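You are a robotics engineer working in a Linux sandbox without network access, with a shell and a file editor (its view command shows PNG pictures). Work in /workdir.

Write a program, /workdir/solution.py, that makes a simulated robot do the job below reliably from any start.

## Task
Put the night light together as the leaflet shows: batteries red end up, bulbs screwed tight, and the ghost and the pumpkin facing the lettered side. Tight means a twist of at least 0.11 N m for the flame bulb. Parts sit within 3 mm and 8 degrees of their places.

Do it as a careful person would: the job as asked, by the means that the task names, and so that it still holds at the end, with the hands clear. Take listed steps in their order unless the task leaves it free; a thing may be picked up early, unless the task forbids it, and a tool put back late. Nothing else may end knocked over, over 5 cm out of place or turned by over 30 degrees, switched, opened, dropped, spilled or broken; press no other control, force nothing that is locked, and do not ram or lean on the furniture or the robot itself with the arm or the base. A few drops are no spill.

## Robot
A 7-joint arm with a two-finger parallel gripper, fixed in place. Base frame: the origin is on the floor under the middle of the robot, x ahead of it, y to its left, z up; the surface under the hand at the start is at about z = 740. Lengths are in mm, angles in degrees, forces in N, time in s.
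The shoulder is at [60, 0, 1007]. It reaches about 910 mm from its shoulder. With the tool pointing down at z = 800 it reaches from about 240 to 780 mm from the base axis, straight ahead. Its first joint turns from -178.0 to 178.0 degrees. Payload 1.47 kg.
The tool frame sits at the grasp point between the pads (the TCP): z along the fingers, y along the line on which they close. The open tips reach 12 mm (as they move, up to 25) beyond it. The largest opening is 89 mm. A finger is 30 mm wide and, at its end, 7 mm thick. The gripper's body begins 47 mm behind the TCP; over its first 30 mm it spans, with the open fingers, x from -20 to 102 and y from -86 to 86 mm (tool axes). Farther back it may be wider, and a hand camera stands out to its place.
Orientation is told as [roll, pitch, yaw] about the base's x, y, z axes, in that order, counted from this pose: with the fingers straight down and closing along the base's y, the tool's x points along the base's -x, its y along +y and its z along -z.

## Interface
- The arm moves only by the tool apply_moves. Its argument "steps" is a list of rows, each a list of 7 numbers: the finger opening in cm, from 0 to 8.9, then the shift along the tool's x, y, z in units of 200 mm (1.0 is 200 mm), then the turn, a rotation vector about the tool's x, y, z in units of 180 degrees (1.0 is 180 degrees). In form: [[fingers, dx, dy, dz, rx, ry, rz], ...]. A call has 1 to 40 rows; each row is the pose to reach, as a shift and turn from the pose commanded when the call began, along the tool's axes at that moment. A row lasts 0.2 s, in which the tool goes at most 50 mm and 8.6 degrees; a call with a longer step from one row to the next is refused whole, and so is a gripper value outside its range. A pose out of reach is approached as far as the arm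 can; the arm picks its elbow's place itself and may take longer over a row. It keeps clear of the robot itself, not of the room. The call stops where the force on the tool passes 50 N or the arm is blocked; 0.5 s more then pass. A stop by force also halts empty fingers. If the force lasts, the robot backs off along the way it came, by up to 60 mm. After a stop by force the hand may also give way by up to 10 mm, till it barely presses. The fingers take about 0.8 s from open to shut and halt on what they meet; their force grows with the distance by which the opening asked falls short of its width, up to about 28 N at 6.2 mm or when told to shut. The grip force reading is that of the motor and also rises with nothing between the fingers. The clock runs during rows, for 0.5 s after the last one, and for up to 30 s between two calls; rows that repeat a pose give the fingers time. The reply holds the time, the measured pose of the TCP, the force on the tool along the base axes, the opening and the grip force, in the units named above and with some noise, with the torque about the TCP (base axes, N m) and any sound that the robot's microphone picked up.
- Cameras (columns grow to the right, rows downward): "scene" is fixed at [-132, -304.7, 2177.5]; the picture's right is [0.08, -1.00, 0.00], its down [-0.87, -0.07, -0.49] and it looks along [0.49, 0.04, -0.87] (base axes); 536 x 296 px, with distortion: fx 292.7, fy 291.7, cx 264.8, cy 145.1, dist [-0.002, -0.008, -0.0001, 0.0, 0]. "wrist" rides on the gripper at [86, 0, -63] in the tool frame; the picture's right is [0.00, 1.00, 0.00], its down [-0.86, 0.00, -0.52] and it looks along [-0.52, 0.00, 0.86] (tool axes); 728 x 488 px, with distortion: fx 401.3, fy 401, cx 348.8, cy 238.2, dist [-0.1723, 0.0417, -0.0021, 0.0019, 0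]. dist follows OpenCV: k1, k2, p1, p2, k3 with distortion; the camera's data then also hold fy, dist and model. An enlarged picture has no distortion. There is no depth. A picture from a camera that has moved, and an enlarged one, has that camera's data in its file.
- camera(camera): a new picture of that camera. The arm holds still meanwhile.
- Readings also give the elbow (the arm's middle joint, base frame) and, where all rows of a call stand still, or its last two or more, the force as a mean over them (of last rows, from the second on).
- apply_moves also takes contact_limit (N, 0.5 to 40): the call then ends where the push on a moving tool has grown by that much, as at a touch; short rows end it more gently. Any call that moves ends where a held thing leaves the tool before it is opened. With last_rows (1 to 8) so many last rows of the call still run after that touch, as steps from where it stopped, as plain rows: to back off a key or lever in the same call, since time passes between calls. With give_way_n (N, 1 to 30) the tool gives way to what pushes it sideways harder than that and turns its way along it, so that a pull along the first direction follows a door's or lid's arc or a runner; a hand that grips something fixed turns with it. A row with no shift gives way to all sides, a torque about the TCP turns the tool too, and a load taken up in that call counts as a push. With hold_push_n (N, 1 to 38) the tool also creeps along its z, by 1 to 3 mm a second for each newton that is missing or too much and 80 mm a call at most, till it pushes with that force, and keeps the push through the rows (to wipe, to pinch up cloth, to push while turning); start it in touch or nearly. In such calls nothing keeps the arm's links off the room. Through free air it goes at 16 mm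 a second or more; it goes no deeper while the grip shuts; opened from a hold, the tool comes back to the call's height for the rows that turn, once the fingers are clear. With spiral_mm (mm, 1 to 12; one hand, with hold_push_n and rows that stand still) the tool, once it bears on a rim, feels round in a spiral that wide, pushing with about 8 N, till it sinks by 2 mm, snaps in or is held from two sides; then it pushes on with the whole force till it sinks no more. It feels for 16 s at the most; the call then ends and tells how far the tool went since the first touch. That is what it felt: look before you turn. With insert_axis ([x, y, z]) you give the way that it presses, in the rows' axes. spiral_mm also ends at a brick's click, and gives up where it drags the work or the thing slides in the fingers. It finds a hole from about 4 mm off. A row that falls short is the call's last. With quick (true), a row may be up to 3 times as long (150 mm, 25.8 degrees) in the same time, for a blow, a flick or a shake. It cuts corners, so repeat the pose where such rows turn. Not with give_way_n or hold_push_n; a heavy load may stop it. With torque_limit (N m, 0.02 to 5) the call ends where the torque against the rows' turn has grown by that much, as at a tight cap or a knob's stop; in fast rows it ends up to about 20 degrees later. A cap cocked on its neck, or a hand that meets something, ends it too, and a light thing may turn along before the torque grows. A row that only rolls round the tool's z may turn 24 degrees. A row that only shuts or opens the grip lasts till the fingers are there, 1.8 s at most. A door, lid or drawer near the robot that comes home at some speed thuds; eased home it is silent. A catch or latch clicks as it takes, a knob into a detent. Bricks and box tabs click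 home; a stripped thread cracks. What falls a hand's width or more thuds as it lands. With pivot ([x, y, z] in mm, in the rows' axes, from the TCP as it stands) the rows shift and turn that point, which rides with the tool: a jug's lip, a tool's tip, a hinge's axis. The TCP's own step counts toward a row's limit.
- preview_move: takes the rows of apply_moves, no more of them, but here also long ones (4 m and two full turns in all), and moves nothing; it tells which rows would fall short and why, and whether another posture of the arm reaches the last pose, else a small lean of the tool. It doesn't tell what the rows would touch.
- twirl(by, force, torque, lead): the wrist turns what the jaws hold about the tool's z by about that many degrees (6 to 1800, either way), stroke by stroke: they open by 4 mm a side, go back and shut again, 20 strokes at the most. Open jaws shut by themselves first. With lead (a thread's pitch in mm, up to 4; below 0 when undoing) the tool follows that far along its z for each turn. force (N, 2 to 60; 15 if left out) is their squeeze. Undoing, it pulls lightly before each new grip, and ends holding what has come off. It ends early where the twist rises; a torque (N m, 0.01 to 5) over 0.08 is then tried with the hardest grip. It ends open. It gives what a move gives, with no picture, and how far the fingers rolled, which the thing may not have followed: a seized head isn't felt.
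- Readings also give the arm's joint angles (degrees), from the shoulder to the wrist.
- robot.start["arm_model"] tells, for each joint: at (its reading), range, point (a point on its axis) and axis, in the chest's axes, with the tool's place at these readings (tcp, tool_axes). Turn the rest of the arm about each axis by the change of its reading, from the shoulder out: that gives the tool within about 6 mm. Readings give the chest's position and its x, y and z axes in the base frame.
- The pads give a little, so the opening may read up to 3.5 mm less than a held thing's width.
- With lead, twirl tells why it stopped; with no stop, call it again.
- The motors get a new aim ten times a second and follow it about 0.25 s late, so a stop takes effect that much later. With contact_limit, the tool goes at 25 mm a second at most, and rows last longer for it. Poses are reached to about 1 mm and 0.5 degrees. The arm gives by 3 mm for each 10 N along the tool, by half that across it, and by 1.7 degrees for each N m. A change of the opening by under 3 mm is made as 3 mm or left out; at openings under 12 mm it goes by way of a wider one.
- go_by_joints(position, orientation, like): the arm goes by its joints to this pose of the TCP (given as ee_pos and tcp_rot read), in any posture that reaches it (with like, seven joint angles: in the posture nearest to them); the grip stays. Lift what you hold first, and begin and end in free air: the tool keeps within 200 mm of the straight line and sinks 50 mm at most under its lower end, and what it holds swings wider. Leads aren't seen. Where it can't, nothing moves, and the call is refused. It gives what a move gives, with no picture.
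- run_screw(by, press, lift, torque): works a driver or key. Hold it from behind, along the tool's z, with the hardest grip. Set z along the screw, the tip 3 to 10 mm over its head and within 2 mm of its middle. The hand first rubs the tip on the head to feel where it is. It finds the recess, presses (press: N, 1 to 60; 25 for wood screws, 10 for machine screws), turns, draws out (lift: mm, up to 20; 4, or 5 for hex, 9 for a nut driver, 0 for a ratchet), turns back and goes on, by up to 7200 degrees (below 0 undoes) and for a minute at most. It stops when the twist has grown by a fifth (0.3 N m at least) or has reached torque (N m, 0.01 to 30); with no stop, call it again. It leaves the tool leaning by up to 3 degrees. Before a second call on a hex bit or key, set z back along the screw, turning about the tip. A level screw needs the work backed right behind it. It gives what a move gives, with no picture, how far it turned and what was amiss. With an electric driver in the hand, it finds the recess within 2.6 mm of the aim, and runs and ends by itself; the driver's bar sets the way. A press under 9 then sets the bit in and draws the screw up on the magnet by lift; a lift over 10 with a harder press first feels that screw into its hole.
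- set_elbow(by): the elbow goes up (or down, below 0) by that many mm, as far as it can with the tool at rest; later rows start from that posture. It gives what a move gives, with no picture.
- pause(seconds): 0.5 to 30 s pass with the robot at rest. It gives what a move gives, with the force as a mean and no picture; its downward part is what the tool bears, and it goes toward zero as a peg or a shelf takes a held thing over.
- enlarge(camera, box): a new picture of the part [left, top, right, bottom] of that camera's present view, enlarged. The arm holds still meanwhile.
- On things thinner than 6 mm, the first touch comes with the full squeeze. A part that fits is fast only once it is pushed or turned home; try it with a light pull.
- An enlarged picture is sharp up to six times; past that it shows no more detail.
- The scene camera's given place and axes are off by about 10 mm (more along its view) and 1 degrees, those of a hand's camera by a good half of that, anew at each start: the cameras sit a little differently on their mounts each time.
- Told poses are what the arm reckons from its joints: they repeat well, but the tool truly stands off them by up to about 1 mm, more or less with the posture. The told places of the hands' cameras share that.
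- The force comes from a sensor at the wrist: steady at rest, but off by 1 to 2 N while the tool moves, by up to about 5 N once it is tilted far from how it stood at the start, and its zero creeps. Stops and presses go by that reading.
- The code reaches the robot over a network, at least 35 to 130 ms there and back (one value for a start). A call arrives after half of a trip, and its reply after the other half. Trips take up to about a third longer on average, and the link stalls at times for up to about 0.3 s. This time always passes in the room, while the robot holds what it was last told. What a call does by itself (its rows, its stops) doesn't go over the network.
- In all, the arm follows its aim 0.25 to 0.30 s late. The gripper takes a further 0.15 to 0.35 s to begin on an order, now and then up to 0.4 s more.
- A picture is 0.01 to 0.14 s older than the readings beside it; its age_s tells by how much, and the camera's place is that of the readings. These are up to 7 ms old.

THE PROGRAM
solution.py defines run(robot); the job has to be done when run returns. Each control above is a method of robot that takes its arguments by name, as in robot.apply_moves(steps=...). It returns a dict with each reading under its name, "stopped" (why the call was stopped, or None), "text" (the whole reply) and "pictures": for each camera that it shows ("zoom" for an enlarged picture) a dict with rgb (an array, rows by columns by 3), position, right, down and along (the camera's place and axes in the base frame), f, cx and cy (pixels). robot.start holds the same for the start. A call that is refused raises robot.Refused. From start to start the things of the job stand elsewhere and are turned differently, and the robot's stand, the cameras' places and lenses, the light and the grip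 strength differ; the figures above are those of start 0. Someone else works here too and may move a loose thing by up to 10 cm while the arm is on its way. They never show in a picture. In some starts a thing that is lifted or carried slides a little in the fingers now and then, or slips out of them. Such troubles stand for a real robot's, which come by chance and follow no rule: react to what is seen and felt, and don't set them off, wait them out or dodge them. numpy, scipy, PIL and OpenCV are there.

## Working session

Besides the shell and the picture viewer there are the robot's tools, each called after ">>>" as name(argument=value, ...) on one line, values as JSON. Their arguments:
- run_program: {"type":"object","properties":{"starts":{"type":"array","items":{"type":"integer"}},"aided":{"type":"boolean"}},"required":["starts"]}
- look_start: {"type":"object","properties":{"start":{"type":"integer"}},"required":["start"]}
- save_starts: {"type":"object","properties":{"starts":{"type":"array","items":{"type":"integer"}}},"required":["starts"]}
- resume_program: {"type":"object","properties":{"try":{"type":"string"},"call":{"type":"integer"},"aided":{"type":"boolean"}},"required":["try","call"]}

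Start 0 reads:
clock: 0.0
ee_pos: [456.5, -25.2, 1018.6]
tcp_rot: [-0.1, -0.1, -0.1]
ft_force: [0.0, 0.0, 0.0]
ft_torque: [0.0, 0.0, 0.0]
opening: 88.7
grasp_force: 0.1
joint angles: [78.9, -45.7, -61.1, 121.6, -39.1, 85.9, -149.4]
elbow: [68.0, -196.8, 1230.1]
chest position: [0.1, -0.1, 1006.9]
chest axes: [[1.0, 0.0, 0.0], [0.0, 1.0, 0.0], [0.0, 0.0, 1.0]]
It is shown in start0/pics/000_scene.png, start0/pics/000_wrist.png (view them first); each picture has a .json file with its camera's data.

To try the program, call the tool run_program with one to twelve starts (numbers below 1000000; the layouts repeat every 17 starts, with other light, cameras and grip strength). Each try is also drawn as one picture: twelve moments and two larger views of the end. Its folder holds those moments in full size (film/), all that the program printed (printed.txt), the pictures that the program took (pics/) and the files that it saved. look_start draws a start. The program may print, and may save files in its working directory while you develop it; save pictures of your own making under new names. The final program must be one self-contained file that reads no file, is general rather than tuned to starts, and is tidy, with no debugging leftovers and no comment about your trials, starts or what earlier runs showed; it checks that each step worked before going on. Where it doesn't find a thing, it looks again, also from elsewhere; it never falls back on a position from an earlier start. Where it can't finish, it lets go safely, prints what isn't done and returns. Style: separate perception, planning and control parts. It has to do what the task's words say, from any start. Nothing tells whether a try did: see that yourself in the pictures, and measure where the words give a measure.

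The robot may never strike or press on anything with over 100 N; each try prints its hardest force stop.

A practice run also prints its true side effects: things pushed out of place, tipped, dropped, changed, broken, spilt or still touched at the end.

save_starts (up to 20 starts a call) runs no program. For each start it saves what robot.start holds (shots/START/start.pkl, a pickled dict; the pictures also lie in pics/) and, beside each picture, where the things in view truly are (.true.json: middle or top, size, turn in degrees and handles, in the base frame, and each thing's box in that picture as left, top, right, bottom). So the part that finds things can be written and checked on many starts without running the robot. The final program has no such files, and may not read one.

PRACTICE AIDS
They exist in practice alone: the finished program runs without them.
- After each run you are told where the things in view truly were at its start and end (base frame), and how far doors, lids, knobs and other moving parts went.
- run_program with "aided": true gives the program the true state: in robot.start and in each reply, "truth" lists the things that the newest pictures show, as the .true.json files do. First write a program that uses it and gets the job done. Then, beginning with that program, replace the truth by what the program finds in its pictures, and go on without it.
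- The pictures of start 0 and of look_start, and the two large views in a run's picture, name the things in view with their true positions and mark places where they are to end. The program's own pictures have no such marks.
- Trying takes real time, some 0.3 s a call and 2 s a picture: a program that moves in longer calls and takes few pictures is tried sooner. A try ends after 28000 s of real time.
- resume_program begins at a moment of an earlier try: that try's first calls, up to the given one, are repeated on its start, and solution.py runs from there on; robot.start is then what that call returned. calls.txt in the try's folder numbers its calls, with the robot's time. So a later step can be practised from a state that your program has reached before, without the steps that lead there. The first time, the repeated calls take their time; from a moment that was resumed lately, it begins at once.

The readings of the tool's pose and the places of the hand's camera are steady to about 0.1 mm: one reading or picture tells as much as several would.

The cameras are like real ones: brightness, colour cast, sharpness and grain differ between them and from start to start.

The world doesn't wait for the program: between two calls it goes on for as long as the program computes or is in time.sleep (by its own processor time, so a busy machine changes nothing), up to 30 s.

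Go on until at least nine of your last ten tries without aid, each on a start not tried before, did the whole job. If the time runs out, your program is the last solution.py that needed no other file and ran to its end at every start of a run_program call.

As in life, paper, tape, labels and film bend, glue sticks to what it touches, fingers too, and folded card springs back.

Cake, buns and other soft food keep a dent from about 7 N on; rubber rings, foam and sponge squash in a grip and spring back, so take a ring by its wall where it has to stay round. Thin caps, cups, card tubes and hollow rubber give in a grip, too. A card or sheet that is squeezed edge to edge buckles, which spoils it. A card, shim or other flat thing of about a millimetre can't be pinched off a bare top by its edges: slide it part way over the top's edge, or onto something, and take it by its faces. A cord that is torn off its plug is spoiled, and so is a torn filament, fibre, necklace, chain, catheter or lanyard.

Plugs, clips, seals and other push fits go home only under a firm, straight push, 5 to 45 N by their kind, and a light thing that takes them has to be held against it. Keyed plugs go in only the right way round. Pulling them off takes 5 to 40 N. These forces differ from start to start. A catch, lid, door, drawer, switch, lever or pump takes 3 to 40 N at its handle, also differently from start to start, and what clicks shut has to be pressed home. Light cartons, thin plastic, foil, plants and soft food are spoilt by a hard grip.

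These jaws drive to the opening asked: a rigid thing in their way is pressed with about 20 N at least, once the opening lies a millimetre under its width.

```bash
cd /workdir; ls -laR . | head -50; cat start0/pics/*.json; nproc; free -g; python3 -V
```

```text
.:
total 16
drwxr-xr-x  4 agent agent 4096 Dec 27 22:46 .
drwxr-xr-x 22 root  root  4096 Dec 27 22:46 ..
drwxr-xr-x  2 agent agent 4096 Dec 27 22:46 pics
drwxr-xr-x  3 agent agent 4096 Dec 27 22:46 start0

./pics:
total 8
drwxr-xr-x 2 agent agent 4096 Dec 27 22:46 .
drwxr-xr-x 4 agent agent 4096 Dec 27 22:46 ..

./start0:
total 12
drwxr-xr-x 3 agent agent 4096 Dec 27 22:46 .
drwxr-xr-x 4 agent agent 4096 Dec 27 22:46 ..
drwxr-xr-x 2 agent agent 4096 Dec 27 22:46 pics

./start0/pics:
total 672
drwxr-xr-x 2 agent agent   4096 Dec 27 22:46 .
drwxr-xr-x 3 agent agent   4096 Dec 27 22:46 ..
-rw-r--r-- 1 agent agent    273 Jan  1  1970 000_scene.json
-rw-r--r-- 1 agent agent 222399 Jan  1  1970 000_scene.png
-rw-r--r-- 1 agent agent    272 Jan  1  1970 000_wrist.json
-rw-r--r-- 1 agent agent 442572 Jan  1  1970 000_wrist.png
{"position": [-132.0, -304.7, 2177.5], "right": [0.0824, -0.9966, 0.0], "down": [-0.8673, -0.0717, -0.4926], "along": [0.4909, 0.0406, -0.8702], "f": 292.7, "cx": 264.8, "cy": 145.1, "fy": 291.7, "dist": [-0.002, -0.008, -0.0001, 0.0, 0], "model": "radial", "age_s": 0.035}{"position": [371.1, -24.3, 1081.8], "right": [0.0029, 1.0, -0.0008], "down": [0.855, -0.0021, 0.5187], "along": [0.5187, -0.0022, -0.855], "f": 401.3, "cx": 348.8, "cy": 238.2, "fy": 401.0, "dist": [-0.1723, 0.0417, -0.0021, 0.0019, 0], "model": "radial", "age_s": 0.037}2
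               total        used        free      shared  buff/cache   available
Mem:               3           0           3           0           0           3
Swap:              0           0           0
Python 3.13.15
```

View /workdir/start0/pics/000_scene.png

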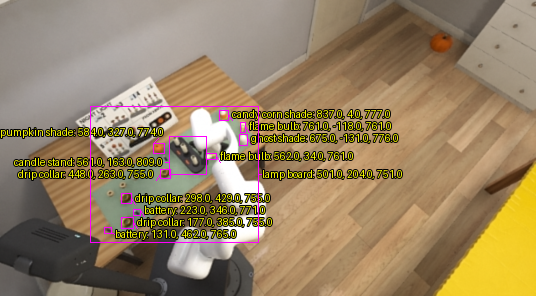

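View /workdir/start0/pics/000_wrist.png

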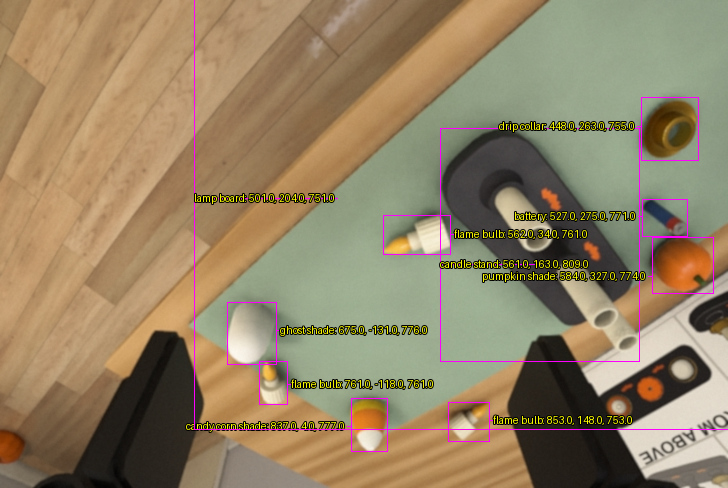

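>>> save_starts(starts=[0,1,2,3,4,5,6,7,8,9,10,11,12,13,14,15,16])

```text
shots/0: start.pkl, pics/000_scene.true.json, pics/000_wrist.true.json
shots/1: start.pkl, pics/000_scene.true.json, pics/000_wrist.true.json
shots/2: start.pkl, pics/000_scene.true.json, pics/000_wrist.true.json
shots/3: start.pkl, pics/000_scene.true.json, pics/000_wrist.true.json
shots/4: start.pkl, pics/000_scene.true.json, pics/000_wrist.true.json
shots/5: start.pkl, pics/000_scene.true.json, pics/000_wrist.true.json
shots/6: start.pkl, pics/000_scene.true.json, pics/000_wrist.true.json
shots/7: start.pkl, pics/000_scene.true.json, pics/000_wrist.true.json
shots/8: start.pkl, pics/000_scene.true.json, pics/000_wrist.true.json
shots/9: start.pkl, pics/000_scene.true.json, pics/000_wrist.true.json
shots/10: start.pkl, pics/000_scene.true.json, pics/000_wrist.true.json
shots/11: start.pkl, pics/000_scene.true.json, pics/000_wrist.true.json
shots/12: start.pkl, pics/000_scene.true.json, pics/000_wrist.true.json
shots/13: start.pkl, pics/000_scene.true.json, pics/000_wrist.true.json
shots/14: start.pkl, pics/000_scene.true.json, pics/000_wrist.true.json
shots/15: start.pkl, pics/000_scene.true.json, pics/000_wrist.true.json
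shots/16: start.pkl, pics/000_scene.true.json, pics/000_wrist.true.json
```

>>> look_start(start=1)

```text
clock: 0.0
ee_pos: [326.7, 304.6, 1016.4]
tcp_rot: [0.0, 0.0, 0.0]
ft_force: [0.0, 0.0, 0.0]
ft_torque: [0.0, 0.0, 0.0]
opening: 88.8
grasp_force: 0.0
joint angles: [47.4, -14.0, 1.2, 123.4, 0.3, 70.6, -131.5]
elbow: [46.2, -13.9, 1303.9]
chest position: [0.0, -0.0, 1007.0]
chest axes: [[1.0, 0.0, 0.0], [0.0, 1.0, 0.0], [0.0, 0.0, 1.0]]
pictures: runs/002_start1/pics/000_scene.png, runs/002_start1/pics/000_wrist.png
```

```bash
cd /workdir; ls -R shots/0 runs; cat shots/0/pics/000_scene.true.json; echo; cat shots/0/pics/000_wrist.true.json; python3 -c "
import pickle
d=pickle.load(open('shots/0/start.pkl','rb'))
for k,v in d.items():
    if k!='pictures': print(k,':',v)
for k,v in d['pictures'].items(): print(k,{a:(b if a!='rgb' else b.shape) for a,b in v.items()})
"; pip list 2>/dev/null; which gcc g++ cc
```

```text
runs:
002_start1

runs/002_start1:
pics

runs/002_start1/pics:
000_scene.json
000_scene.png
000_wrist.json
000_wrist.png

shots/0:
pics
start.pkl

shots/0/pics:
000_scene.json
000_scene.png
000_scene.true.json
000_wrist.json
000_wrist.png
000_wrist.true.json
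{"time_s": 0.0, "things": [{"name": "candle stand", "centre": [561.0, 163.0, 809.0], "size": [250.0, 90.0, 127.0], "yaw": -132.0, "tilt": 0, "foot_top_z": [746.0, 873.0], "box": [169, 136, 206, 174]}, {"name": "drip collar", "centre": [448.0, 263.0, 755.0], "size": [54.0, 54.0, 18.0], "yaw": -138.0, "tilt": 0, "foot_top_z": [746.0, 764.0], "box": [160, 169, 170, 178]}, {"name": "battery", "centre": [527.0, 275.0, 771.0], "size": [14.0, 14.0, 50.0], "yaw": 43.0, "tilt": 0, "foot_top_z": [746.0, 796.0]}, {"name": "drip collar", "centre": [177.0, 385.0, 755.0], "size": [54.0, 54.0, 18.0], "yaw": 27.0, "tilt": 0, "foot_top_z": [746.0, 764.0], "box": [121, 217, 133, 228]}, {"name": "battery", "centre": [131.0, 462.0, 765.0], "size": [14.0, 14.0, 50.0], "yaw": -69.0, "tilt": 0, "foot_top_z": [740.0, 790.0], "box": [104, 227, 111, 233]}, {"name": "drip collar", "centre": [298.0, 429.0, 755.0], "size": [54.0, 54.0, 18.0], "yaw": 135.0, "tilt": 0, "foot_top_z": [746.0, 764.0], "box": [121, 193, 131, 203]}, {"name": "battery", "centre": [223.0, 346.0, 771.0], "size": [14.0, 14.0, 50.0], "yaw": 40.0, "tilt": 0, "foot_top_z": [746.0, 796.0], "box": [133, 209, 140, 215]}, {"name": "ghost shade", "centre": [675.0, -131.0, 776.0], "size": [47.0, 45.0, 60.0], "yaw": 50.0, "tilt": 0, "foot_top_z": [746.0, 806.0], "box": [239, 134, 247, 145]}, {"name": "pumpkin shade", "centre": [584.0, 327.0, 774.0], "size": [54.0, 51.0, 57.0], "yaw": 124.0, "tilt": 0, "foot_top_z": [746.0, 803.0], "box": [153, 143, 164, 153]}, {"name": "candy corn shade", "centre": [837.0, 4.0, 777.0], "size": [48.0, 46.0, 62.0], "yaw": -122.0, "tilt": 0, "foot_top_z": [746.0, 808.0], "box": [219, 110, 228, 120]}, {"name": "flame bulb", "centre": [562.0, 34.0, 761.0], "size": [31.0, 31.0, 60.0], "yaw": -66.0, "tilt": 90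, "foot_top_z": [746.0, 777.0], "box": [206, 153, 216, 159]}, {"name": "flame bulb", "centre": [853.0, 148.0, 753.0], "size": [31.0, 31.0, 60.0], "yaw": 35.0, "tilt": 110, "foot_top_z": [725.0, 780.0]}, {"name": "flame bulb", "centre": [761.0, -118.0, 761.0], "size": [31.0, 31.0, 60.0], "yaw": -177.0, "tilt": 90, "foot_top_z": [746.0, 777.0], "box": [240, 122, 245, 132]}, {"name": "lamp board", "centre": [501.0, 204.0, 751.0], "size": [860.0, 320.0, 22.0], "yaw": -45.0, "tilt": 0, "foot_top_z": [740.0, 762.0], "box": [90, 106, 258, 242]}]}
{"time_s": 0.0, "things": [{"name": "candle stand", "centre": [561.0, 163.0, 809.0], "size": [250.0, 90.0, 127.0], "yaw": -132.0, "tilt": 0, "foot_top_z": [746.0, 873.0], "box": [440, 128, 639, 361]}, {"name": "drip collar", "centre": [448.0, 263.0, 755.0], "size": [54.0, 54.0, 18.0], "yaw": -138.0, "tilt": 0, "foot_top_z": [746.0, 764.0], "box": [641, 97, 698, 160]}, {"name": "battery", "centre": [527.0, 275.0, 771.0], "size": [14.0, 14.0, 50.0], "yaw": 43.0, "tilt": 0, "foot_top_z": [746.0, 796.0], "box": [642, 199, 687, 236]}, {"name": "drip collar", "centre": [177.0, 385.0, 755.0], "size": [54.0, 54.0, 18.0], "yaw": 27.0, "tilt": 0, "foot_top_z": [746.0, 764.0]}, {"name": "battery", "centre": [131.0, 462.0, 765.0], "size": [14.0, 14.0, 50.0], "yaw": -69.0, "tilt": 0, "foot_top_z": [740.0, 790.0]}, {"name": "drip collar", "centre": [298.0, 429.0, 755.0], "size": [54.0, 54.0, 18.0], "yaw": 135.0, "tilt": 0, "foot_top_z": [746.0, 764.0]}, {"name": "battery", "centre": [223.0, 346.0, 771.0], "size": [14.0, 14.0, 50.0], "yaw": 40.0, "tilt": 0, "foot_top_z": [746.0, 796.0]}, {"name": "ghost shade", "centre": [675.0, -131.0, 776.0], "size": [47.0, 45.0, 60.0], "yaw": 50.0, "tilt": 0, "foot_top_z": [746.0, 806.0], "box": [227, 302, 276, 364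]}, {"name": "pumpkin shade", "centre": [584.0, 327.0, 774.0], "size": [54.0, 51.0, 57.0], "yaw": 124.0, "tilt": 0, "foot_top_z": [746.0, 803.0], "box": [652, 237, 713, 293]}, {"name": "candy corn shade", "centre": [837.0, 4.0, 777.0], "size": [48.0, 46.0, 62.0], "yaw": -122.0, "tilt": 0, "foot_top_z": [746.0, 808.0], "box": [351, 398, 387, 451]}, {"name": "flame bulb", "centre": [562.0, 34.0, 761.0], "size": [31.0, 31.0, 60.0], "yaw": -66.0, "tilt": 90, "foot_top_z": [746.0, 777.0], "box": [383, 215, 450, 254]}, {"name": "flame bulb", "centre": [853.0, 148.0, 753.0], "size": [31.0, 31.0, 60.0], "yaw": 35.0, "tilt": 110, "foot_top_z": [725.0, 780.0], "box": [448, 402, 489, 441]}, {"name": "flame bulb", "centre": [761.0, -118.0, 761.0], "size": [31.0, 31.0, 60.0], "yaw": -177.0, "tilt": 90, "foot_top_z": [746.0, 777.0], "box": [259, 361, 287, 404]}, {"name": "lamp board", "centre": [501.0, 204.0, 751.0], "size": [860.0, 320.0, 22.0], "yaw": -45.0, "tilt": 0, "foot_top_z": [740.0, 762.0], "box": [194, -38, 736, 429]}]}stopped : None
text : clock: 0.0
ee_pos: [456.5, -25.2, 1018.6]
tcp_rot: [-0.1, -0.1, -0.1]
ft_force: [0.0, 0.0, 0.0]
ft_torque: [0.0, 0.0, 0.0]
opening: 88.7
grasp_force: 0.1
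joint angles: [78.9, -45.7, -61.1, 121.6, -39.1, 85.9, -149.4]
elbow: [68.0, -196.8, 1230.1]
chest position: [0.1, -0.1, 1006.9]
chest axes: [[1.0, 0.0, 0.0], [0.0, 1.0, 0.0], [0.0, 0.0, 1.0]]
clock : 0.0
ee_pos : [456.5, -25.2, 1018.6]
tcp_rot : [-0.1, -0.1, -0.1]
ft_force : [0.0, 0.0, 0.0]
ft_torque : [0.0, 0.0, 0.0]
opening : 88.7
grasp_force : 0.1
joint angles : [78.9, -45.7, -61.1, 121.6, -39.1, 85.9, -149.4]
elbow : [68.0, -196.8, 1230.1]
chest position : [0.1, -0.1, 1006.9]
chest axes : [[1.0, 0.0, 0.0], [0.0, 1.0, 0.0], [0.0, 0.0, 1.0]]
arm_model : {'at': [78.91, -45.75, -61.08, 121.63, -39.07, 85.89, -149.37], 'range': [[-175.0, 175.0], [-116.0, 118.0], [-175.0, 175.0], [-3.0, 181.0], [-175.0, 175.0], [-95.0, 178.0], [-175.0, 175.0]], 'point': [[60.0, 0.0, 0.0], [60.0, 0.0, 0.0], [19.6, -205.9, 204.5], [68.1, -197.4, 222.6], [390.8, -63.5, 258.5], [390.8, -63.5, 258.5], [456.4, -25.0, 161.5]], 'axis': [[0.0, 0.0, 1.0], [-0.9813, 0.1924, 0.0], [-0.1378, -0.7029, 0.6978], [-0.357, 0.6924, 0.627], [0.8589, 0.5071, -0.071], [-0.5086, 0.861, -0.0023], [0.0017, -0.0016, -1.0]], 'slides': [False, False, False, False, False, False, False], 'tcp': [456.6, -25.2, 11.7], 'tool_axes': [[-1.0, 0.0011, -0.0017], [0.0011, 1.0, -0.0016], [0.0017, -0.0016, -1.0]]}
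scene {'position': array([-132. , -304.7, 2177.5]), 'right': array([ 0.0824, -0.9966,  0.    ]), 'down': array([-0.8673, -0.0717, -0.4926]), 'along': array([ 0.4909,  0.0406, -0.8702]), 'f': 292.7, 'cx': 264.8, 'cy': 145.1, 'fy': 291.7, 'dist': array([-0.002 , -0.008 , -0.0001,  0.    ,  0.    ]), 'model': 'radial', 'age_s': 0.035, 'rgb': (296, 536, 3)}
wrist {'position': array([ 371.1,  -24.3, 1081.8]), 'right': array([ 2.9e-03,  1.0e+00, -8.0e-04]), 'down': array([ 0.855 , -0.0021,  0.5187]), 'along': array([ 0.5187, -0.0022, -0.855 ]), 'f': 401.3, 'cx': 348.8, 'cy': 238.2, 'fy': 401.0, 'dist': array([-0.1723,  0.0417, -0.0021,  0.0019,  0.    ]), 'model': 'radial', 'age_s': 0.037, 'rgb': (488, 728, 3)}which: no gcc in (/usr/local/sbin:/usr/local/bin:/usr/sbin:/usr/bin:/sbin:/bin)
which: no g++ in (/usr/local/sbin:/usr/local/bin:/usr/sbin:/usr/bin:/sbin:/bin)
which: no cc in (/usr/local/sbin:/usr/local/bin:/usr/sbin:/usr/bin:/sbin:/bin)
```

View /workdir/runs/002_start1/pics/000_scene.png

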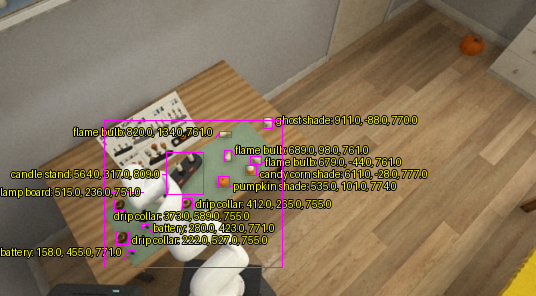

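View /workdir/runs/002_start1/pics/000_wrist.png

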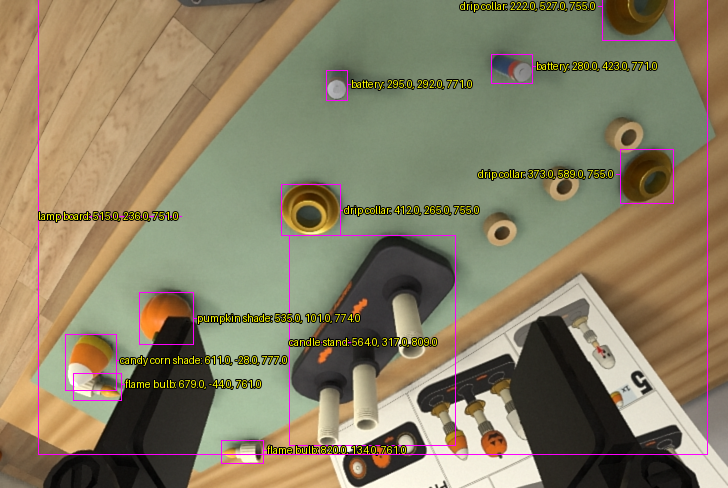

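```bash
cd /workdir; python3 -c "
import json,pickle,numpy as np
for s in range(17):
    d=pickle.load(open(f'shots/{s}/start.pkl','rb'))
    th={}
    a=json.load(open(f'shots/{s}/pics/000_scene.true.json'))['things']
    print('---',s,d['ee_pos'],d['tcp_rot'],d['chest position'],len(a), d['pictures']['scene']['position'], d['pictures']['wrist']['f'])
    for t in sorted(a,key=lambda t:t['name']):
        c=t['centre']
        print('  %-17s'%t['name'],c,'r=%d'%np.hypot(c[0],c[1]),'yaw',t['yaw'],'tilt',t['tilt'],t['foot_top_z'], t['size'] if t['name'] in('candle stand','lamp board') else '')
"; python3 -c "
import numpy,scipy,cv2,PIL;print(numpy.__version__,scipy.__version__,cv2.__version__,PIL.__version__)"; python3 -c "import matplotlib" ; python3 -c "import torch"; python3 -c "import sklearn"; python3 -c "import numba"
```

```text
--- 0 [456.5, -25.2, 1018.6] [-0.1, -0.1, -0.1] [0.1, -0.1, 1006.9] 14 [-132.  -304.7 2177.5] 401.3
  battery           [527.0, 275.0, 771.0] r=594 yaw 43.0 tilt 0 [746.0, 796.0] 
  battery           [131.0, 462.0, 765.0] r=480 yaw -69.0 tilt 0 [740.0, 790.0] 
  battery           [223.0, 346.0, 771.0] r=411 yaw 40.0 tilt 0 [746.0, 796.0] 
  candle stand      [561.0, 163.0, 809.0] r=584 yaw -132.0 tilt 0 [746.0, 873.0] [250.0, 90.0, 127.0]
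  candy corn shade  [837.0, 4.0, 777.0] r=837 yaw -122.0 tilt 0 [746.0, 808.0] 
  drip collar       [448.0, 263.0, 755.0] r=519 yaw -138.0 tilt 0 [746.0, 764.0] 
  drip collar       [177.0, 385.0, 755.0] r=423 yaw 27.0 tilt 0 [746.0, 764.0] 
  drip collar       [298.0, 429.0, 755.0] r=522 yaw 135.0 tilt 0 [746.0, 764.0] 
  flame bulb        [562.0, 34.0, 761.0] r=563 yaw -66.0 tilt 90 [746.0, 777.0] 
  flame bulb        [853.0, 148.0, 753.0] r=865 yaw 35.0 tilt 110 [725.0, 780.0] 
  flame bulb        [761.0, -118.0, 761.0] r=770 yaw -177.0 tilt 90 [746.0, 777.0] 
  ghost shade       [675.0, -131.0, 776.0] r=687 yaw 50.0 tilt 0 [746.0, 806.0] 
  lamp board        [501.0, 204.0, 751.0] r=540 yaw -45.0 tilt 0 [740.0, 762.0] [860.0, 320.0, 22.0]
  pumpkin shade     [584.0, 327.0, 774.0] r=669 yaw 124.0 tilt 0 [746.0, 803.0] 
--- 1 [326.7, 304.6, 1016.4] [0.0, 0.0, 0.0] [0.0, -0.0, 1007.0] 14 [ -44.3 -158.1 2217.8] 401.3
  battery           [295.0, 292.0, 771.0] r=415 yaw 1.0 tilt 0 [746.0, 796.0] 
  battery           [280.0, 423.0, 771.0] r=507 yaw 50.0 tilt 0 [746.0, 796.0] 
  battery           [158.0, 455.0, 771.0] r=481 yaw -116.0 tilt 0 [746.0, 796.0] 
  candle stand      [564.0, 317.0, 809.0] r=646 yaw -28.0 tilt 0 [746.0, 873.0] [250.0, 90.0, 127.0]
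  candy corn shade  [611.0, -28.0, 777.0] r=611 yaw -135.0 tilt 0 [746.0, 808.0] 
  drip collar       [412.0, 265.0, 755.0] r=489 yaw -167.0 tilt 0 [746.0, 764.0] 
  drip collar       [373.0, 589.0, 755.0] r=697 yaw -29.0 tilt 0 [746.0, 764.0] 
  drip collar       [222.0, 527.0, 755.0] r=571 yaw -107.0 tilt 0 [746.0, 764.0] 
  flame bulb        [689.0, 98.0, 761.0] r=695 yaw -5.0 tilt 90 [746.0, 777.0] 
  flame bulb        [679.0, -44.0, 761.0] r=680 yaw 66.0 tilt 90 [746.0, 777.0] 
  flame bulb        [820.0, 134.0, 761.0] r=830 yaw -79.0 tilt 90 [746.0, 777.0] 
  ghost shade       [911.0, -88.0, 770.0] r=915 yaw -112.0 tilt 0 [740.0, 800.0] 
  lamp board        [515.0, 236.0, 751.0] r=566 yaw -46.0 tilt 0 [740.0, 762.0] [860.0, 320.0, 22.0]
  pumpkin shade     [535.0, 101.0, 774.0] r=544 yaw 64.0 tilt 0 [746.0, 803.0] 
--- 2 [371.4, 276.1, 1084.4] [0.0, 0.0, 0.0] [-0.0, 0.0, 1007.1] 15 [-869.1  294.8 1620.3] 401.3
  battery           [235.0, 335.0, 771.0] r=409 yaw 48.0 tilt 0 [746.0, 796.0] 
  battery           [5.0, 489.0, 765.0] r=489 yaw 134.0 tilt 0 [740.0, 790.0] 
  battery           [300.0, 482.0, 771.0] r=567 yaw 88.0 tilt 0 [746.0, 796.0] 
  candle stand      [359.0, 189.0, 809.0] r=405 yaw -60.0 tilt 0 [746.0, 873.0] [250.0, 90.0, 127.0]
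  candy corn shade  [714.0, -37.0, 777.0] r=714 yaw 151.0 tilt 0 [746.0, 808.0] 
  drip collar       [361.0, 368.0, 755.0] r=515 yaw 55.0 tilt 0 [746.0, 764.0] 
  drip collar       [149.0, 407.0, 755.0] r=433 yaw 28.0 tilt 0 [746.0, 764.0] 
  drip collar       [262.0, 662.0, 755.0] r=711 yaw 127.0 tilt 0 [746.0, 764.0] 
  flame bulb        [640.0, 252.0, 761.0] r=687 yaw -173.0 tilt 90 [746.0, 777.0] 
  flame bulb        [740.0, 62.0, 761.0] r=742 yaw -117.0 tilt 90 [746.0, 777.0] 
  flame bulb        [672.0, 103.0, 761.0] r=679 yaw -63.0 tilt 90 [746.0, 777.0] 
  ghost shade       [740.0, 175.0, 776.0] r=760 yaw -133.0 tilt 0 [746.0, 806.0] 
  lamp board        [431.0, 275.0, 751.0] r=511 yaw -45.0 tilt 0 [740.0, 762.0] [860.0, 320.0, 22.0]
  night light leaflet [614.0, 536.0, 873.0] r=815 yaw -41.0 tilt 0 [740.0, 1005.0] 
  pumpkin shade     [535.0, 331.0, 774.0] r=629 yaw -50.0 tilt 0 [746.0, 803.0] 
--- 3 [349.1, -360.0, 1051.4] [0.0, 0.0, 0.0] [-0.0, 0.0, 1006.9] 12 [-1290.8 -2853.2  2023. ] 401.3
  battery           [353.0, -276.0, 771.0] r=448 yaw 176.0 tilt 0 [746.0, 796.0] 
  battery           [559.0, 54.0, 771.0] r=561 yaw 4.0 tilt 0 [746.0, 796.0] 
  candle stand      [515.0, -144.0, 809.0] r=534 yaw -88.0 tilt 0 [746.0, 873.0] [250.0, 90.0, 127.0]
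  candy corn shade  [517.0, -583.0, 777.0] r=779 yaw -110.0 tilt 0 [746.0, 808.0] 
  drip collar       [353.0, -144.0, 755.0] r=381 yaw 29.0 tilt 0 [746.0, 764.0] 
  drip collar       [539.0, 167.0, 755.0] r=564 yaw -58.0 tilt 0 [746.0, 764.0] 
  flame bulb        [301.0, -307.0, 761.0] r=429 yaw -142.0 tilt 90 [746.0, 777.0] 
  flame bulb        [544.0, -481.0, 761.0] r=726 yaw -71.0 tilt 90 [746.0, 777.0] 
  flame bulb        [434.0, -518.0, 761.0] r=675 yaw -85.0 tilt 90 [746.0, 777.0] 
  ghost shade       [284.0, -691.0, 770.0] r=747 yaw 31.0 tilt 0 [740.0, 800.0] 
  lamp board        [402.0, -206.0, 751.0] r=451 yaw -90.0 tilt 0 [740.0, 762.0] [860.0, 320.0, 22.0]
  pumpkin shade     [421.0, -410.0, 774.0] r=587 yaw 80.0 tilt 0 [746.0, 803.0] 
--- 4 [379.4, 143.4, 1096.5] [0.1, -0.1, 0.1] [-0.1, -0.0, 1007.1] 13 [-377.2 -189.9 2275.7] 401.3
  battery           [622.0, 30.0, 765.0] r=622 yaw -152.0 tilt 0 [740.0, 790.0] 
  battery           [645.0, 177.0, 747.0] r=668 yaw -90.0 tilt 90 [738.0, 755.0] 
  battery           [336.0, 255.0, 771.0] r=421 yaw -103.0 tilt 0 [746.0, 796.0] 
  candle stand      [538.0, -147.0, 809.0] r=557 yaw 100.0 tilt 0 [746.0, 873.0] [250.0, 90.0, 127.0]
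  candy corn shade  [592.0, -435.0, 777.0] r=734 yaw 158.0 tilt 0 [746.0, 808.0] 
  drip collar       [375.0, -124.0, 755.0] r=394 yaw -178.0 tilt 0 [746.0, 764.0] 
  drip collar       [332.0, 129.0, 755.0] r=356 yaw 80.0 tilt 0 [746.0, 764.0] 
  drip collar       [415.0, 263.0, 755.0] r=491 yaw 159.0 tilt 0 [746.0, 764.0] 
  flame bulb        [455.0, -330.0, 761.0] r=562 yaw 37.0 tilt 90 [746.0, 777.0] 
  flame bulb        [631.0, -508.0, 755.0] r=810 yaw -153.0 tilt 90 [740.0, 771.0] 
  flame bulb        [586.0, -577.0, 761.0] r=822 yaw -158.0 tilt 90 [746.0, 777.0] 
  ghost shade       [413.0, -423.0, 776.0] r=591 yaw 126.0 tilt 0 [746.0, 806.0] 
  pumpkin shade     [363.0, -208.0, 774.0] r=418 yaw 92.0 tilt 0 [746.0, 803.0] 
--- 5 [356.1, -351.4, 1056.0] [0.0, 0.0, 0.0] [-0.0, -0.0, 1006.9] 13 [  91.4  476.8 1789.3] 401.3
  battery           [575.0, 91.0, 771.0] r=582 yaw -115.0 tilt 0 [746.0, 796.0] 
  battery           [389.0, 345.0, 765.0] r=519 yaw -80.0 tilt 0 [740.0, 790.0] 
  candle stand      [509.0, -110.0, 809.0] r=520 yaw -90.0 tilt 0 [746.0, 873.0] [250.0, 90.0, 127.0]
  candy corn shade  [554.0, -427.0, 777.0] r=699 yaw -54.0 tilt 0 [746.0, 808.0] 
  drip collar       [388.0, 98.0, 755.0] r=400 yaw 58.0 tilt 0 [746.0, 764.0] 
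  drip collar       [593.0, 269.0, 755.0] r=651 yaw 125.0 tilt 0 [746.0, 764.0] 
  drip collar       [355.0, 275.0, 755.0] r=449 yaw 165.0 tilt 0 [746.0, 764.0] 
  flame bulb        [486.0, -278.0, 761.0] r=559 yaw 7.0 tilt 90 [746.0, 777.0] 
  flame bulb        [436.0, -571.0, 755.0] r=718 yaw 146.0 tilt 90 [740.0, 771.0] 
  flame bulb        [633.0, -529.0, 755.0] r=824 yaw 108.0 tilt 90 [740.0, 771.0] 
  ghost shade       [433.0, -369.0, 776.0] r=568 yaw 59.0 tilt 0 [746.0, 806.0] 
  lamp board        [449.0, -110.0, 751.0] r=462 yaw -90.0 tilt 0 [740.0, 762.0] [860.0, 320.0, 22.0]
  pumpkin shade     [414.0, -164.0, 774.0] r=445 yaw -30.0 tilt 0 [746.0, 803.0] 
--- 6 [389.4, 299.0, 1056.5] [0.0, 0.0, 0.0] [-0.2, -0.1, 1007.0] 15 [-647.2  441.5 2049.5] 401.3
  battery           [356.0, 503.0, 771.0] r=616 yaw -102.0 tilt 0 [746.0, 796.0] 
  battery           [236.0, 503.0, 771.0] r=555 yaw -167.0 tilt 0 [746.0, 796.0] 
  battery           [53.0, 621.0, 765.0] r=623 yaw 33.0 tilt 0 [740.0, 790.0] 
  candle stand      [438.0, 353.0, 809.0] r=562 yaw -45.0 tilt 0 [746.0, 873.0] [250.0, 90.0, 127.0]
  candy corn shade  [745.0, 179.0, 777.0] r=766 yaw -130.0 tilt 0 [746.0, 808.0] 
  drip collar       [273.0, 368.0, 755.0] r=458 yaw 148.0 tilt 0 [746.0, 764.0] 
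  drip collar       [133.0, 665.0, 754.0] r=678 yaw 119.0 tilt 14 [737.0, 770.0] 
  drip collar       [204.0, 566.0, 755.0] r=601 yaw -163.0 tilt 0 [746.0, 764.0] 
  flame bulb        [455.0, 141.0, 761.0] r=476 yaw -26.0 tilt 90 [746.0, 777.0] 
  flame bulb        [672.0, -84.0, 753.0] r=677 yaw -80.0 tilt 110 [722.0, 783.0] 
  flame bulb        [678.0, 151.0, 761.0] r=694 yaw -138.0 tilt 90 [746.0, 777.0] 
  ghost shade       [754.0, 76.0, 776.0] r=757 yaw -87.0 tilt 0 [746.0, 806.0] 
  lamp board        [395.0, 310.0, 751.0] r=502 yaw -45.0 tilt 0 [740.0, 762.0] [860.0, 320.0, 22.0]
  night light leaflet [642.0, 519.0, 873.0] r=825 yaw -57.0 tilt 0 [740.0, 1005.0] 
  pumpkin shade     [530.0, 185.0, 774.0] r=561 yaw -36.0 tilt 0 [746.0, 803.0] 
--- 7 [367.7, -58.5, 1075.8] [0.0, -0.1, 0.1] [0.0, -0.1, 1007.1] 14 [-197.3 -107.8 2249.7] 401.3
  battery           [362.0, -17.0, 771.0] r=362 yaw 125.0 tilt 0 [746.0, 796.0] 
  battery           [591.0, 131.0, 771.0] r=605 yaw -173.0 tilt 0 [746.0, 796.0] 
  battery           [491.0, 232.0, 765.0] r=543 yaw -171.0 tilt 0 [740.0, 790.0] 
  candle stand      [558.0, -195.0, 809.0] r=591 yaw -101.0 tilt 0 [746.0, 873.0] [250.0, 90.0, 127.0]
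  candy corn shade  [393.0, -619.0, 777.0] r=733 yaw -105.0 tilt 0 [746.0, 808.0] 
  drip collar       [388.0, -75.0, 755.0] r=395 yaw 84.0 tilt 0 [746.0, 764.0] 
  drip collar       [396.0, 87.0, 755.0] r=405 yaw 47.0 tilt 0 [746.0, 764.0] 
  drip collar       [592.0, 27.0, 755.0] r=592 yaw -32.0 tilt 0 [746.0, 764.0] 
  flame bulb        [362.0, -315.0, 761.0] r=479 yaw -4.0 tilt 90 [746.0, 777.0] 
  flame bulb        [611.0, -555.0, 755.0] r=825 yaw 168.0 tilt 90 [740.0, 771.0] 
  flame bulb        [357.0, -452.0, 761.0] r=575 yaw 133.0 tilt 90 [746.0, 777.0] 
  ghost shade       [416.0, -697.0, 770.0] r=811 yaw -100.0 tilt 0 [740.0, 800.0] 
  lamp board        [449.0, -210.0, 751.0] r=495 yaw -90.0 tilt 0 [740.0, 762.0] [860.0, 320.0, 22.0]
  pumpkin shade     [439.0, -341.0, 774.0] r=555 yaw 135.0 tilt 0 [746.0, 803.0] 
--- 8 [376.8, -108.3, 1087.1] [0.0, 0.0, 0.0] [0.1, 0.1, 1007.1] 14 [-269.5  475.5 2227.7] 401.3
  battery           [534.0, -91.0, 771.0] r=541 yaw -89.0 tilt 0 [746.0, 796.0] 
  battery           [456.0, 299.0, 771.0] r=545 yaw -142.0 tilt 0 [746.0, 796.0] 
  battery           [510.0, 280.0, 771.0] r=581 yaw -16.0 tilt 0 [746.0, 796.0] 
  candle stand      [327.0, -98.0, 809.0] r=341 yaw -67.0 tilt 0 [746.0, 873.0] [250.0, 90.0, 127.0]
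  candy corn shade  [383.0, -509.0, 777.0] r=637 yaw 154.0 tilt 0 [746.0, 808.0] 
  drip collar       [439.0, 99.0, 755.0] r=450 yaw -137.0 tilt 0 [746.0, 764.0] 
  drip collar       [587.0, 168.0, 755.0] r=610 yaw -63.0 tilt 0 [746.0, 764.0] 
  drip collar       [395.0, 293.0, 755.0] r=491 yaw 60.0 tilt 0 [746.0, 764.0] 
  flame bulb        [352.0, -325.0, 761.0] r=479 yaw -107.0 tilt 90 [746.0, 777.0] 
  flame bulb        [629.0, -350.0, 755.0] r=719 yaw -81.0 tilt 90 [740.0, 771.0] 
  flame bulb        [350.0, -403.0, 761.0] r=533 yaw -117.0 tilt 90 [746.0, 777.0] 
  ghost shade       [626.0, -510.0, 770.0] r=807 yaw 7.0 tilt 0 [740.0, 800.0] 
  lamp board        [439.0, -107.0, 751.0] r=451 yaw -91.0 tilt 0 [740.0, 762.0] [860.0, 320.0, 22.0]
  pumpkin shade     [488.0, -178.0, 774.0] r=519 yaw 85.0 tilt 0 [746.0, 803.0] 
--- 9 [395.2, 87.5, 1101.3] [-0.1, 0.0, -0.3] [0.1, -0.0, 1006.9] 10 [-295.6  -11.5 1926.7] 401.3
  battery           [206.0, 568.0, 771.0] r=604 yaw 141.0 tilt 0 [746.0, 796.0] 
  candle stand      [478.0, 312.0, 809.0] r=570 yaw -45.0 tilt 0 [746.0, 873.0] [250.0, 90.0, 127.0]
  candy corn shade  [598.0, 28.0, 777.0] r=598 yaw 114.0 tilt 0 [746.0, 808.0] 
  drip collar       [361.0, 280.0, 755.0] r=456 yaw 171.0 tilt 0 [746.0, 764.0] 
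  flame bulb        [548.0, 66.0, 761.0] r=551 yaw 15.0 tilt 90 [746.0, 777.0] 
  flame bulb        [821.0, 72.0, 761.0] r=824 yaw 111.0 tilt 90 [746.0, 777.0] 
  flame bulb        [856.0, -7.0, 755.0] r=856 yaw -119.0 tilt 90 [740.0, 771.0] 
  ghost shade       [731.0, -64.0, 774.0] r=733 yaw -52.0 tilt 11 [739.0, 808.0] 
  lamp board        [436.0, 270.0, 751.0] r=512 yaw -45.0 tilt 0 [740.0, 762.0] [860.0, 320.0, 22.0]
  pumpkin shade     [477.0, 148.0, 774.0] r=499 yaw 152.0 tilt 0 [746.0, 803.0] 
--- 10 [364.0, 125.0, 1106.4] [0.0, 0.0, 0.0] [0.1, -0.0, 1007.1] 13 [ -89.8  534.2 1493. ] 401.3
  battery           [571.0, -14.0, 771.0] r=571 yaw 82.0 tilt 0 [746.0, 796.0] 
  battery           [377.0, 191.0, 771.0] r=422 yaw 44.0 tilt 0 [746.0, 796.0] 
  battery           [529.0, 261.0, 771.0] r=589 yaw 11.0 tilt 0 [746.0, 796.0] 
  candle stand      [548.0, -240.0, 809.0] r=598 yaw 82.0 tilt 0 [746.0, 873.0] [250.0, 90.0, 127.0]
  candy corn shade  [498.0, -460.0, 777.0] r=677 yaw -16.0 tilt 0 [746.0, 808.0] 
  drip collar       [378.0, -41.0, 755.0] r=380 yaw 62.0 tilt 0 [746.0, 764.0] 
  drip collar       [447.0, 196.0, 755.0] r=488 yaw -157.0 tilt 0 [746.0, 764.0] 
  drip collar       [337.0, 133.0, 755.0] r=362 yaw 101.0 tilt 0 [746.0, 764.0] 
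  flame bulb        [338.0, -239.0, 761.0] r=413 yaw -148.0 tilt 90 [746.0, 777.0] 
  flame bulb        [416.0, -577.0, 761.0] r=711 yaw -99.0 tilt 90 [746.0, 777.0] 
  flame bulb        [335.0, -424.0, 761.0] r=540 yaw -140.0 tilt 90 [746.0, 777.0] 
  ghost shade       [481.0, -575.0, 776.0] r=749 yaw -148.0 tilt 0 [746.0, 806.0] 
  pumpkin shade     [384.0, -325.0, 774.0] r=503 yaw 0.0 tilt 0 [746.0, 803.0] 
--- 11 [412.9, 224.4, 1023.6] [0.0, 0.0, 0.0] [-0.0, 0.2, 1007.1] 15 [-495.5  156.2 1656.9] 401.3
  battery           [544.0, 433.0, 747.0] r=695 yaw 137.0 tilt 90 [740.0, 754.0] 
  battery           [106.0, 460.0, 771.0] r=472 yaw 100.0 tilt 0 [746.0, 796.0] 
  battery           [142.0, 610.0, 765.0] r=626 yaw 138.0 tilt 0 [740.0, 790.0] 
  candle stand      [448.0, 352.0, 809.0] r=569 yaw -53.0 tilt 0 [746.0, 873.0] [250.0, 90.0, 127.0]
  candy corn shade  [641.0, 1.0, 777.0] r=641 yaw -134.0 tilt 0 [746.0, 808.0] 
  drip collar       [380.0, 250.0, 755.0] r=454 yaw -124.0 tilt 0 [746.0, 764.0] 
  drip collar       [168.0, 441.0, 755.0] r=471 yaw 38.0 tilt 0 [746.0, 764.0] 
  drip collar       [304.0, 634.0, 754.0] r=703 yaw -120.0 tilt 15 [737.0, 771.0] 
  flame bulb        [473.0, 194.0, 761.0] r=511 yaw -6.0 tilt 90 [746.0, 777.0] 
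  flame bulb        [810.0, 169.0, 755.0] r=827 yaw 16.0 tilt 90 [740.0, 771.0] 
  flame bulb        [725.0, -95.0, 755.0] r=731 yaw 180.0 tilt 90 [740.0, 771.0] 
  ghost shade       [785.0, 54.0, 776.0] r=786 yaw 53.0 tilt 0 [746.0, 806.0] 
  lamp board        [431.0, 275.0, 751.0] r=511 yaw -45.0 tilt 0 [740.0, 762.0] [860.0, 320.0, 22.0]
  night light leaflet [613.0, 546.0, 873.0] r=820 yaw -53.0 tilt 0 [740.0, 1005.0] 
  pumpkin shade     [496.0, 100.0, 774.0] r=505 yaw 75.0 tilt 0 [746.0, 803.0] 
--- 12 [218.9, 297.6, 1075.8] [0.0, 0.0, 0.0] [0.0, -0.1, 1006.9] 14 [-158.9  402.6 1892.4] 401.3
  battery           [242.0, 388.0, 771.0] r=457 yaw -7.0 tilt 0 [746.0, 796.0] 
  battery           [194.0, 665.0, 765.0] r=692 yaw 152.0 tilt 0 [740.0, 790.0] 
  battery           [102.0, 589.0, 765.0] r=597 yaw -33.0 tilt 0 [740.0, 790.0] 
  candle stand      [529.0, 404.0, 809.0] r=665 yaw 128.0 tilt 0 [746.0, 873.0] [250.0, 90.0, 127.0]
  candy corn shade  [687.0, 179.0, 777.0] r=709 yaw 133.0 tilt 0 [746.0, 808.0] 
  drip collar       [360.0, 323.0, 755.0] r=483 yaw 153.0 tilt 0 [746.0, 764.0] 
  drip collar       [227.0, 524.0, 755.0] r=571 yaw -51.0 tilt 0 [746.0, 764.0] 
  drip collar       [127.0, 494.0, 755.0] r=510 yaw -66.0 tilt 0 [746.0, 764.0] 
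  flame bulb        [672.0, 292.0, 761.0] r=732 yaw -43.0 tilt 90 [746.0, 777.0] 
  flame bulb        [742.0, 224.0, 761.0] r=775 yaw -63.0 tilt 90 [746.0, 777.0] 
  flame bulb        [886.0, 119.0, 761.0] r=893 yaw 38.0 tilt 90 [746.0, 777.0] 
  ghost shade       [801.0, 151.0, 776.0] r=815 yaw 118.0 tilt 0 [746.0, 806.0] 
  lamp board        [474.0, 310.0, 751.0] r=566 yaw -44.0 tilt 0 [740.0, 762.0] [860.0, 320.0, 22.0]
  pumpkin shade     [517.0, 138.0, 774.0] r=535 yaw 101.0 tilt 0 [746.0, 803.0] 
--- 13 [368.8, 131.8, 1097.4] [0.0, 0.0, 0.0] [-0.0, -0.2, 1007.0] 14 [-564.1 -863.1 2285. ] 401.3
  battery           [329.0, 425.0, 771.0] r=537 yaw 31.0 tilt 0 [746.0, 796.0] 
  battery           [219.0, 589.0, 771.0] r=628 yaw 55.0 tilt 0 [746.0, 796.0] 
  battery           [356.0, 512.0, 771.0] r=623 yaw 81.0 tilt 0 [746.0, 796.0] 
  candle stand      [505.0, 320.0, 809.0] r=597 yaw 152.0 tilt 0 [746.0, 873.0] [250.0, 90.0, 127.0]
  candy corn shade  [833.0, 82.0, 777.0] r=837 yaw 74.0 tilt 0 [746.0, 808.0] 
  drip collar       [341.0, 303.0, 755.0] r=456 yaw -19.0 tilt 0 [746.0, 764.0] 
  drip collar       [157.0, 445.0, 755.0] r=471 yaw 41.0 tilt 0 [746.0, 764.0] 
  drip collar       [186.0, 366.0, 755.0] r=410 yaw 28.0 tilt 0 [746.0, 764.0] 
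  flame bulb        [528.0, 1.0, 761.0] r=528 yaw -119.0 tilt 90 [746.0, 777.0] 
  flame bulb        [744.0, -2.0, 761.0] r=744 yaw 1.0 tilt 90 [746.0, 777.0] 
  flame bulb        [725.0, -88.0, 761.0] r=730 yaw -49.0 tilt 90 [746.0, 777.0] 
  ghost shade       [789.0, 163.0, 773.0] r=805 yaw -103.0 tilt 8 [739.0, 807.0] 
  lamp board        [463.0, 232.0, 751.0] r=517 yaw -45.0 tilt 0 [740.0, 762.0] [860.0, 320.0, 22.0]
  pumpkin shade     [588.0, 59.0, 774.0] r=590 yaw 16.0 tilt 0 [746.0, 803.0] 
--- 14 [409.3, 169.3, 1058.9] [-0.1, 0.0, 0.1] [0.0, -0.1, 1007.2] 14 [-473.8  567.1 1846.5] 401.3
  battery           [391.0, 253.0, 771.0] r=465 yaw 46.0 tilt 0 [746.0, 796.0] 
  battery           [145.0, 502.0, 765.0] r=522 yaw -20.0 tilt 0 [740.0, 790.0] 
  battery           [502.0, 531.0, 747.0] r=730 yaw 135.0 tilt 90 [740.0, 754.0] 
  candle stand      [624.0, 278.0, 809.0] r=683 yaw 118.0 tilt 0 [746.0, 873.0] [250.0, 90.0, 127.0]
  candy corn shade  [713.0, 58.0, 777.0] r=715 yaw -180.0 tilt 0 [746.0, 808.0] 
  drip collar       [410.0, 381.0, 755.0] r=559 yaw 177.0 tilt 0 [746.0, 764.0] 
  drip collar       [332.0, 421.0, 755.0] r=536 yaw -43.0 tilt 0 [746.0, 764.0] 
  drip collar       [166.0, 418.0, 755.0] r=449 yaw 104.0 tilt 0 [746.0, 764.0] 
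  flame bulb        [633.0, 95.0, 761.0] r=640 yaw 79.0 tilt 90 [746.0, 777.0] 
  flame bulb        [753.0, -117.0, 761.0] r=762 yaw 11.0 tilt 90 [746.0, 777.0] 
  flame bulb        [663.0, 3.0, 761.0] r=663 yaw -55.0 tilt 90 [746.0, 777.0] 
  ghost shade       [881.0, 118.0, 776.0] r=888 yaw -139.0 tilt 0 [746.0, 806.0] 
  lamp board        [542.0, 229.0, 751.0] r=588 yaw -43.0 tilt 0 [740.0, 762.0] [860.0, 320.0, 22.0]
  pumpkin shade     [514.0, 127.0, 774.0] r=529 yaw 26.0 tilt 0 [746.0, 803.0] 
--- 15 [231.2, -406.7, 1026.4] [0.0, 0.0, 0.0] [-0.2, 0.0, 1007.2] 14 [-122.   640.3 1915.9] 401.3
  battery           [594.0, -125.0, 747.0] r=607 yaw -92.0 tilt 90 [739.0, 755.0] 
  battery           [513.0, 190.0, 771.0] r=547 yaw -6.0 tilt 0 [746.0, 796.0] 
  battery           [546.0, 138.0, 771.0] r=563 yaw -19.0 tilt 0 [746.0, 796.0] 
  candle stand      [459.0, -210.0, 809.0] r=504 yaw -90.0 tilt 0 [746.0, 873.0] [250.0, 90.0, 127.0]
  candy corn shade  [278.0, -588.0, 777.0] r=650 yaw -49.0 tilt 0 [746.0, 808.0] 
  drip collar       [328.0, -242.0, 755.0] r=407 yaw 99.0 tilt 0 [746.0, 764.0] 
  drip collar       [350.0, 98.0, 755.0] r=363 yaw 2.0 tilt 0 [746.0, 764.0] 
  drip collar       [297.0, 183.0, 755.0] r=348 yaw -23.0 tilt 0 [746.0, 764.0] 
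  flame bulb        [491.0, -442.0, 761.0] r=660 yaw -31.0 tilt 90 [746.0, 777.0] 
  flame bulb        [603.0, -555.0, 753.0] r=819 yaw 69.0 tilt 110 [724.0, 781.0] 
  flame bulb        [344.0, -539.0, 761.0] r=639 yaw 76.0 tilt 90 [746.0, 777.0] 
  ghost shade       [396.0, -635.0, 776.0] r=748 yaw 165.0 tilt 0 [746.0, 806.0] 
  lamp board        [399.0, -210.0, 751.0] r=450 yaw -90.0 tilt 0 [740.0, 762.0] [860.0, 320.0, 22.0]
  pumpkin shade     [292.0, -351.0, 774.0] r=456 yaw -63.0 tilt 0 [746.0, 803.0] 
--- 16 [169.4, 372.1, 1006.4] [0.0, 0.0, 0.0] [-0.0, 0.1, 1007.0] 14 [-855.8  318.3 1855.1] 401.3
  battery           [361.0, 569.0, 771.0] r=673 yaw -169.0 tilt 0 [746.0, 796.0] 
  battery           [175.0, 692.0, 771.0] r=713 yaw -32.0 tilt 0 [746.0, 796.0] 
  battery           [168.0, 600.0, 771.0] r=623 yaw -68.0 tilt 0 [746.0, 796.0] 
  candle stand      [367.0, 424.0, 809.0] r=560 yaw -45.0 tilt 0 [746.0, 873.0] [250.0, 90.0, 127.0]
  candy corn shade  [540.0, 103.0, 777.0] r=549 yaw -169.0 tilt 0 [746.0, 808.0] 
  drip collar       [189.0, 419.0, 755.0] r=459 yaw 22.0 tilt 0 [746.0, 764.0] 
  drip collar       [66.0, 475.0, 755.0] r=479 yaw 158.0 tilt 0 [746.0, 764.0] 
  drip collar       [154.0, 786.0, 754.0] r=800 yaw 137.0 tilt 14 [739.0, 769.0] 
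  flame bulb        [534.0, 272.0, 761.0] r=599 yaw 152.0 tilt 90 [746.0, 777.0] 
  flame bulb        [726.0, 261.0, 753.0] r=771 yaw 1.0 tilt 110 [722.0, 783.0] 
  ghost shade       [590.0, 233.0, 776.0] r=634 yaw 74.0 tilt 0 [746.0, 806.0] 
  lamp board        [325.0, 381.0, 751.0] r=500 yaw -45.0 tilt 0 [740.0, 762.0] [860.0, 320.0, 22.0]
  night light leaflet [499.0, 614.0, 873.0] r=791 yaw -43.0 tilt 0 [740.0, 1005.0] 
  pumpkin shade     [271.0, 320.0, 774.0] r=419 yaw 0.0 tilt 0 [746.0, 803.0] 
2.3.5 1.16.1 4.12.0 12.3.0Traceback (most recent call last):
  File "<string>", line 1, in <module>
    import matplotlib
ModuleNotFoundError: No module named 'matplotlib'
Traceback (most recent call last):
  File "<string>", line 1, in <module>
    import torch
ModuleNotFoundError: No module named 'torch'
Traceback (most recent call last):
  File "<string>", line 1, in <module>
    import sklearn
ModuleNotFoundError: No module named 'sklearn'
Traceback (most recent call last):
  File "<string>", line 1, in <module>
    import numba
ModuleNotFoundError: No module named 'numba'
```

```bash
cd /workdir; python3 -c "
from PIL import Image
W=Image.new('RGB',(536*3,296*6))
for s in range(17):
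    W.paste(Image.open(f'shots/{s}/pics/000_scene.png'),((s%3)*536,(s//3)*296))
W.save('/tmp/scenes.png')
"
```

```text
(no output)
```

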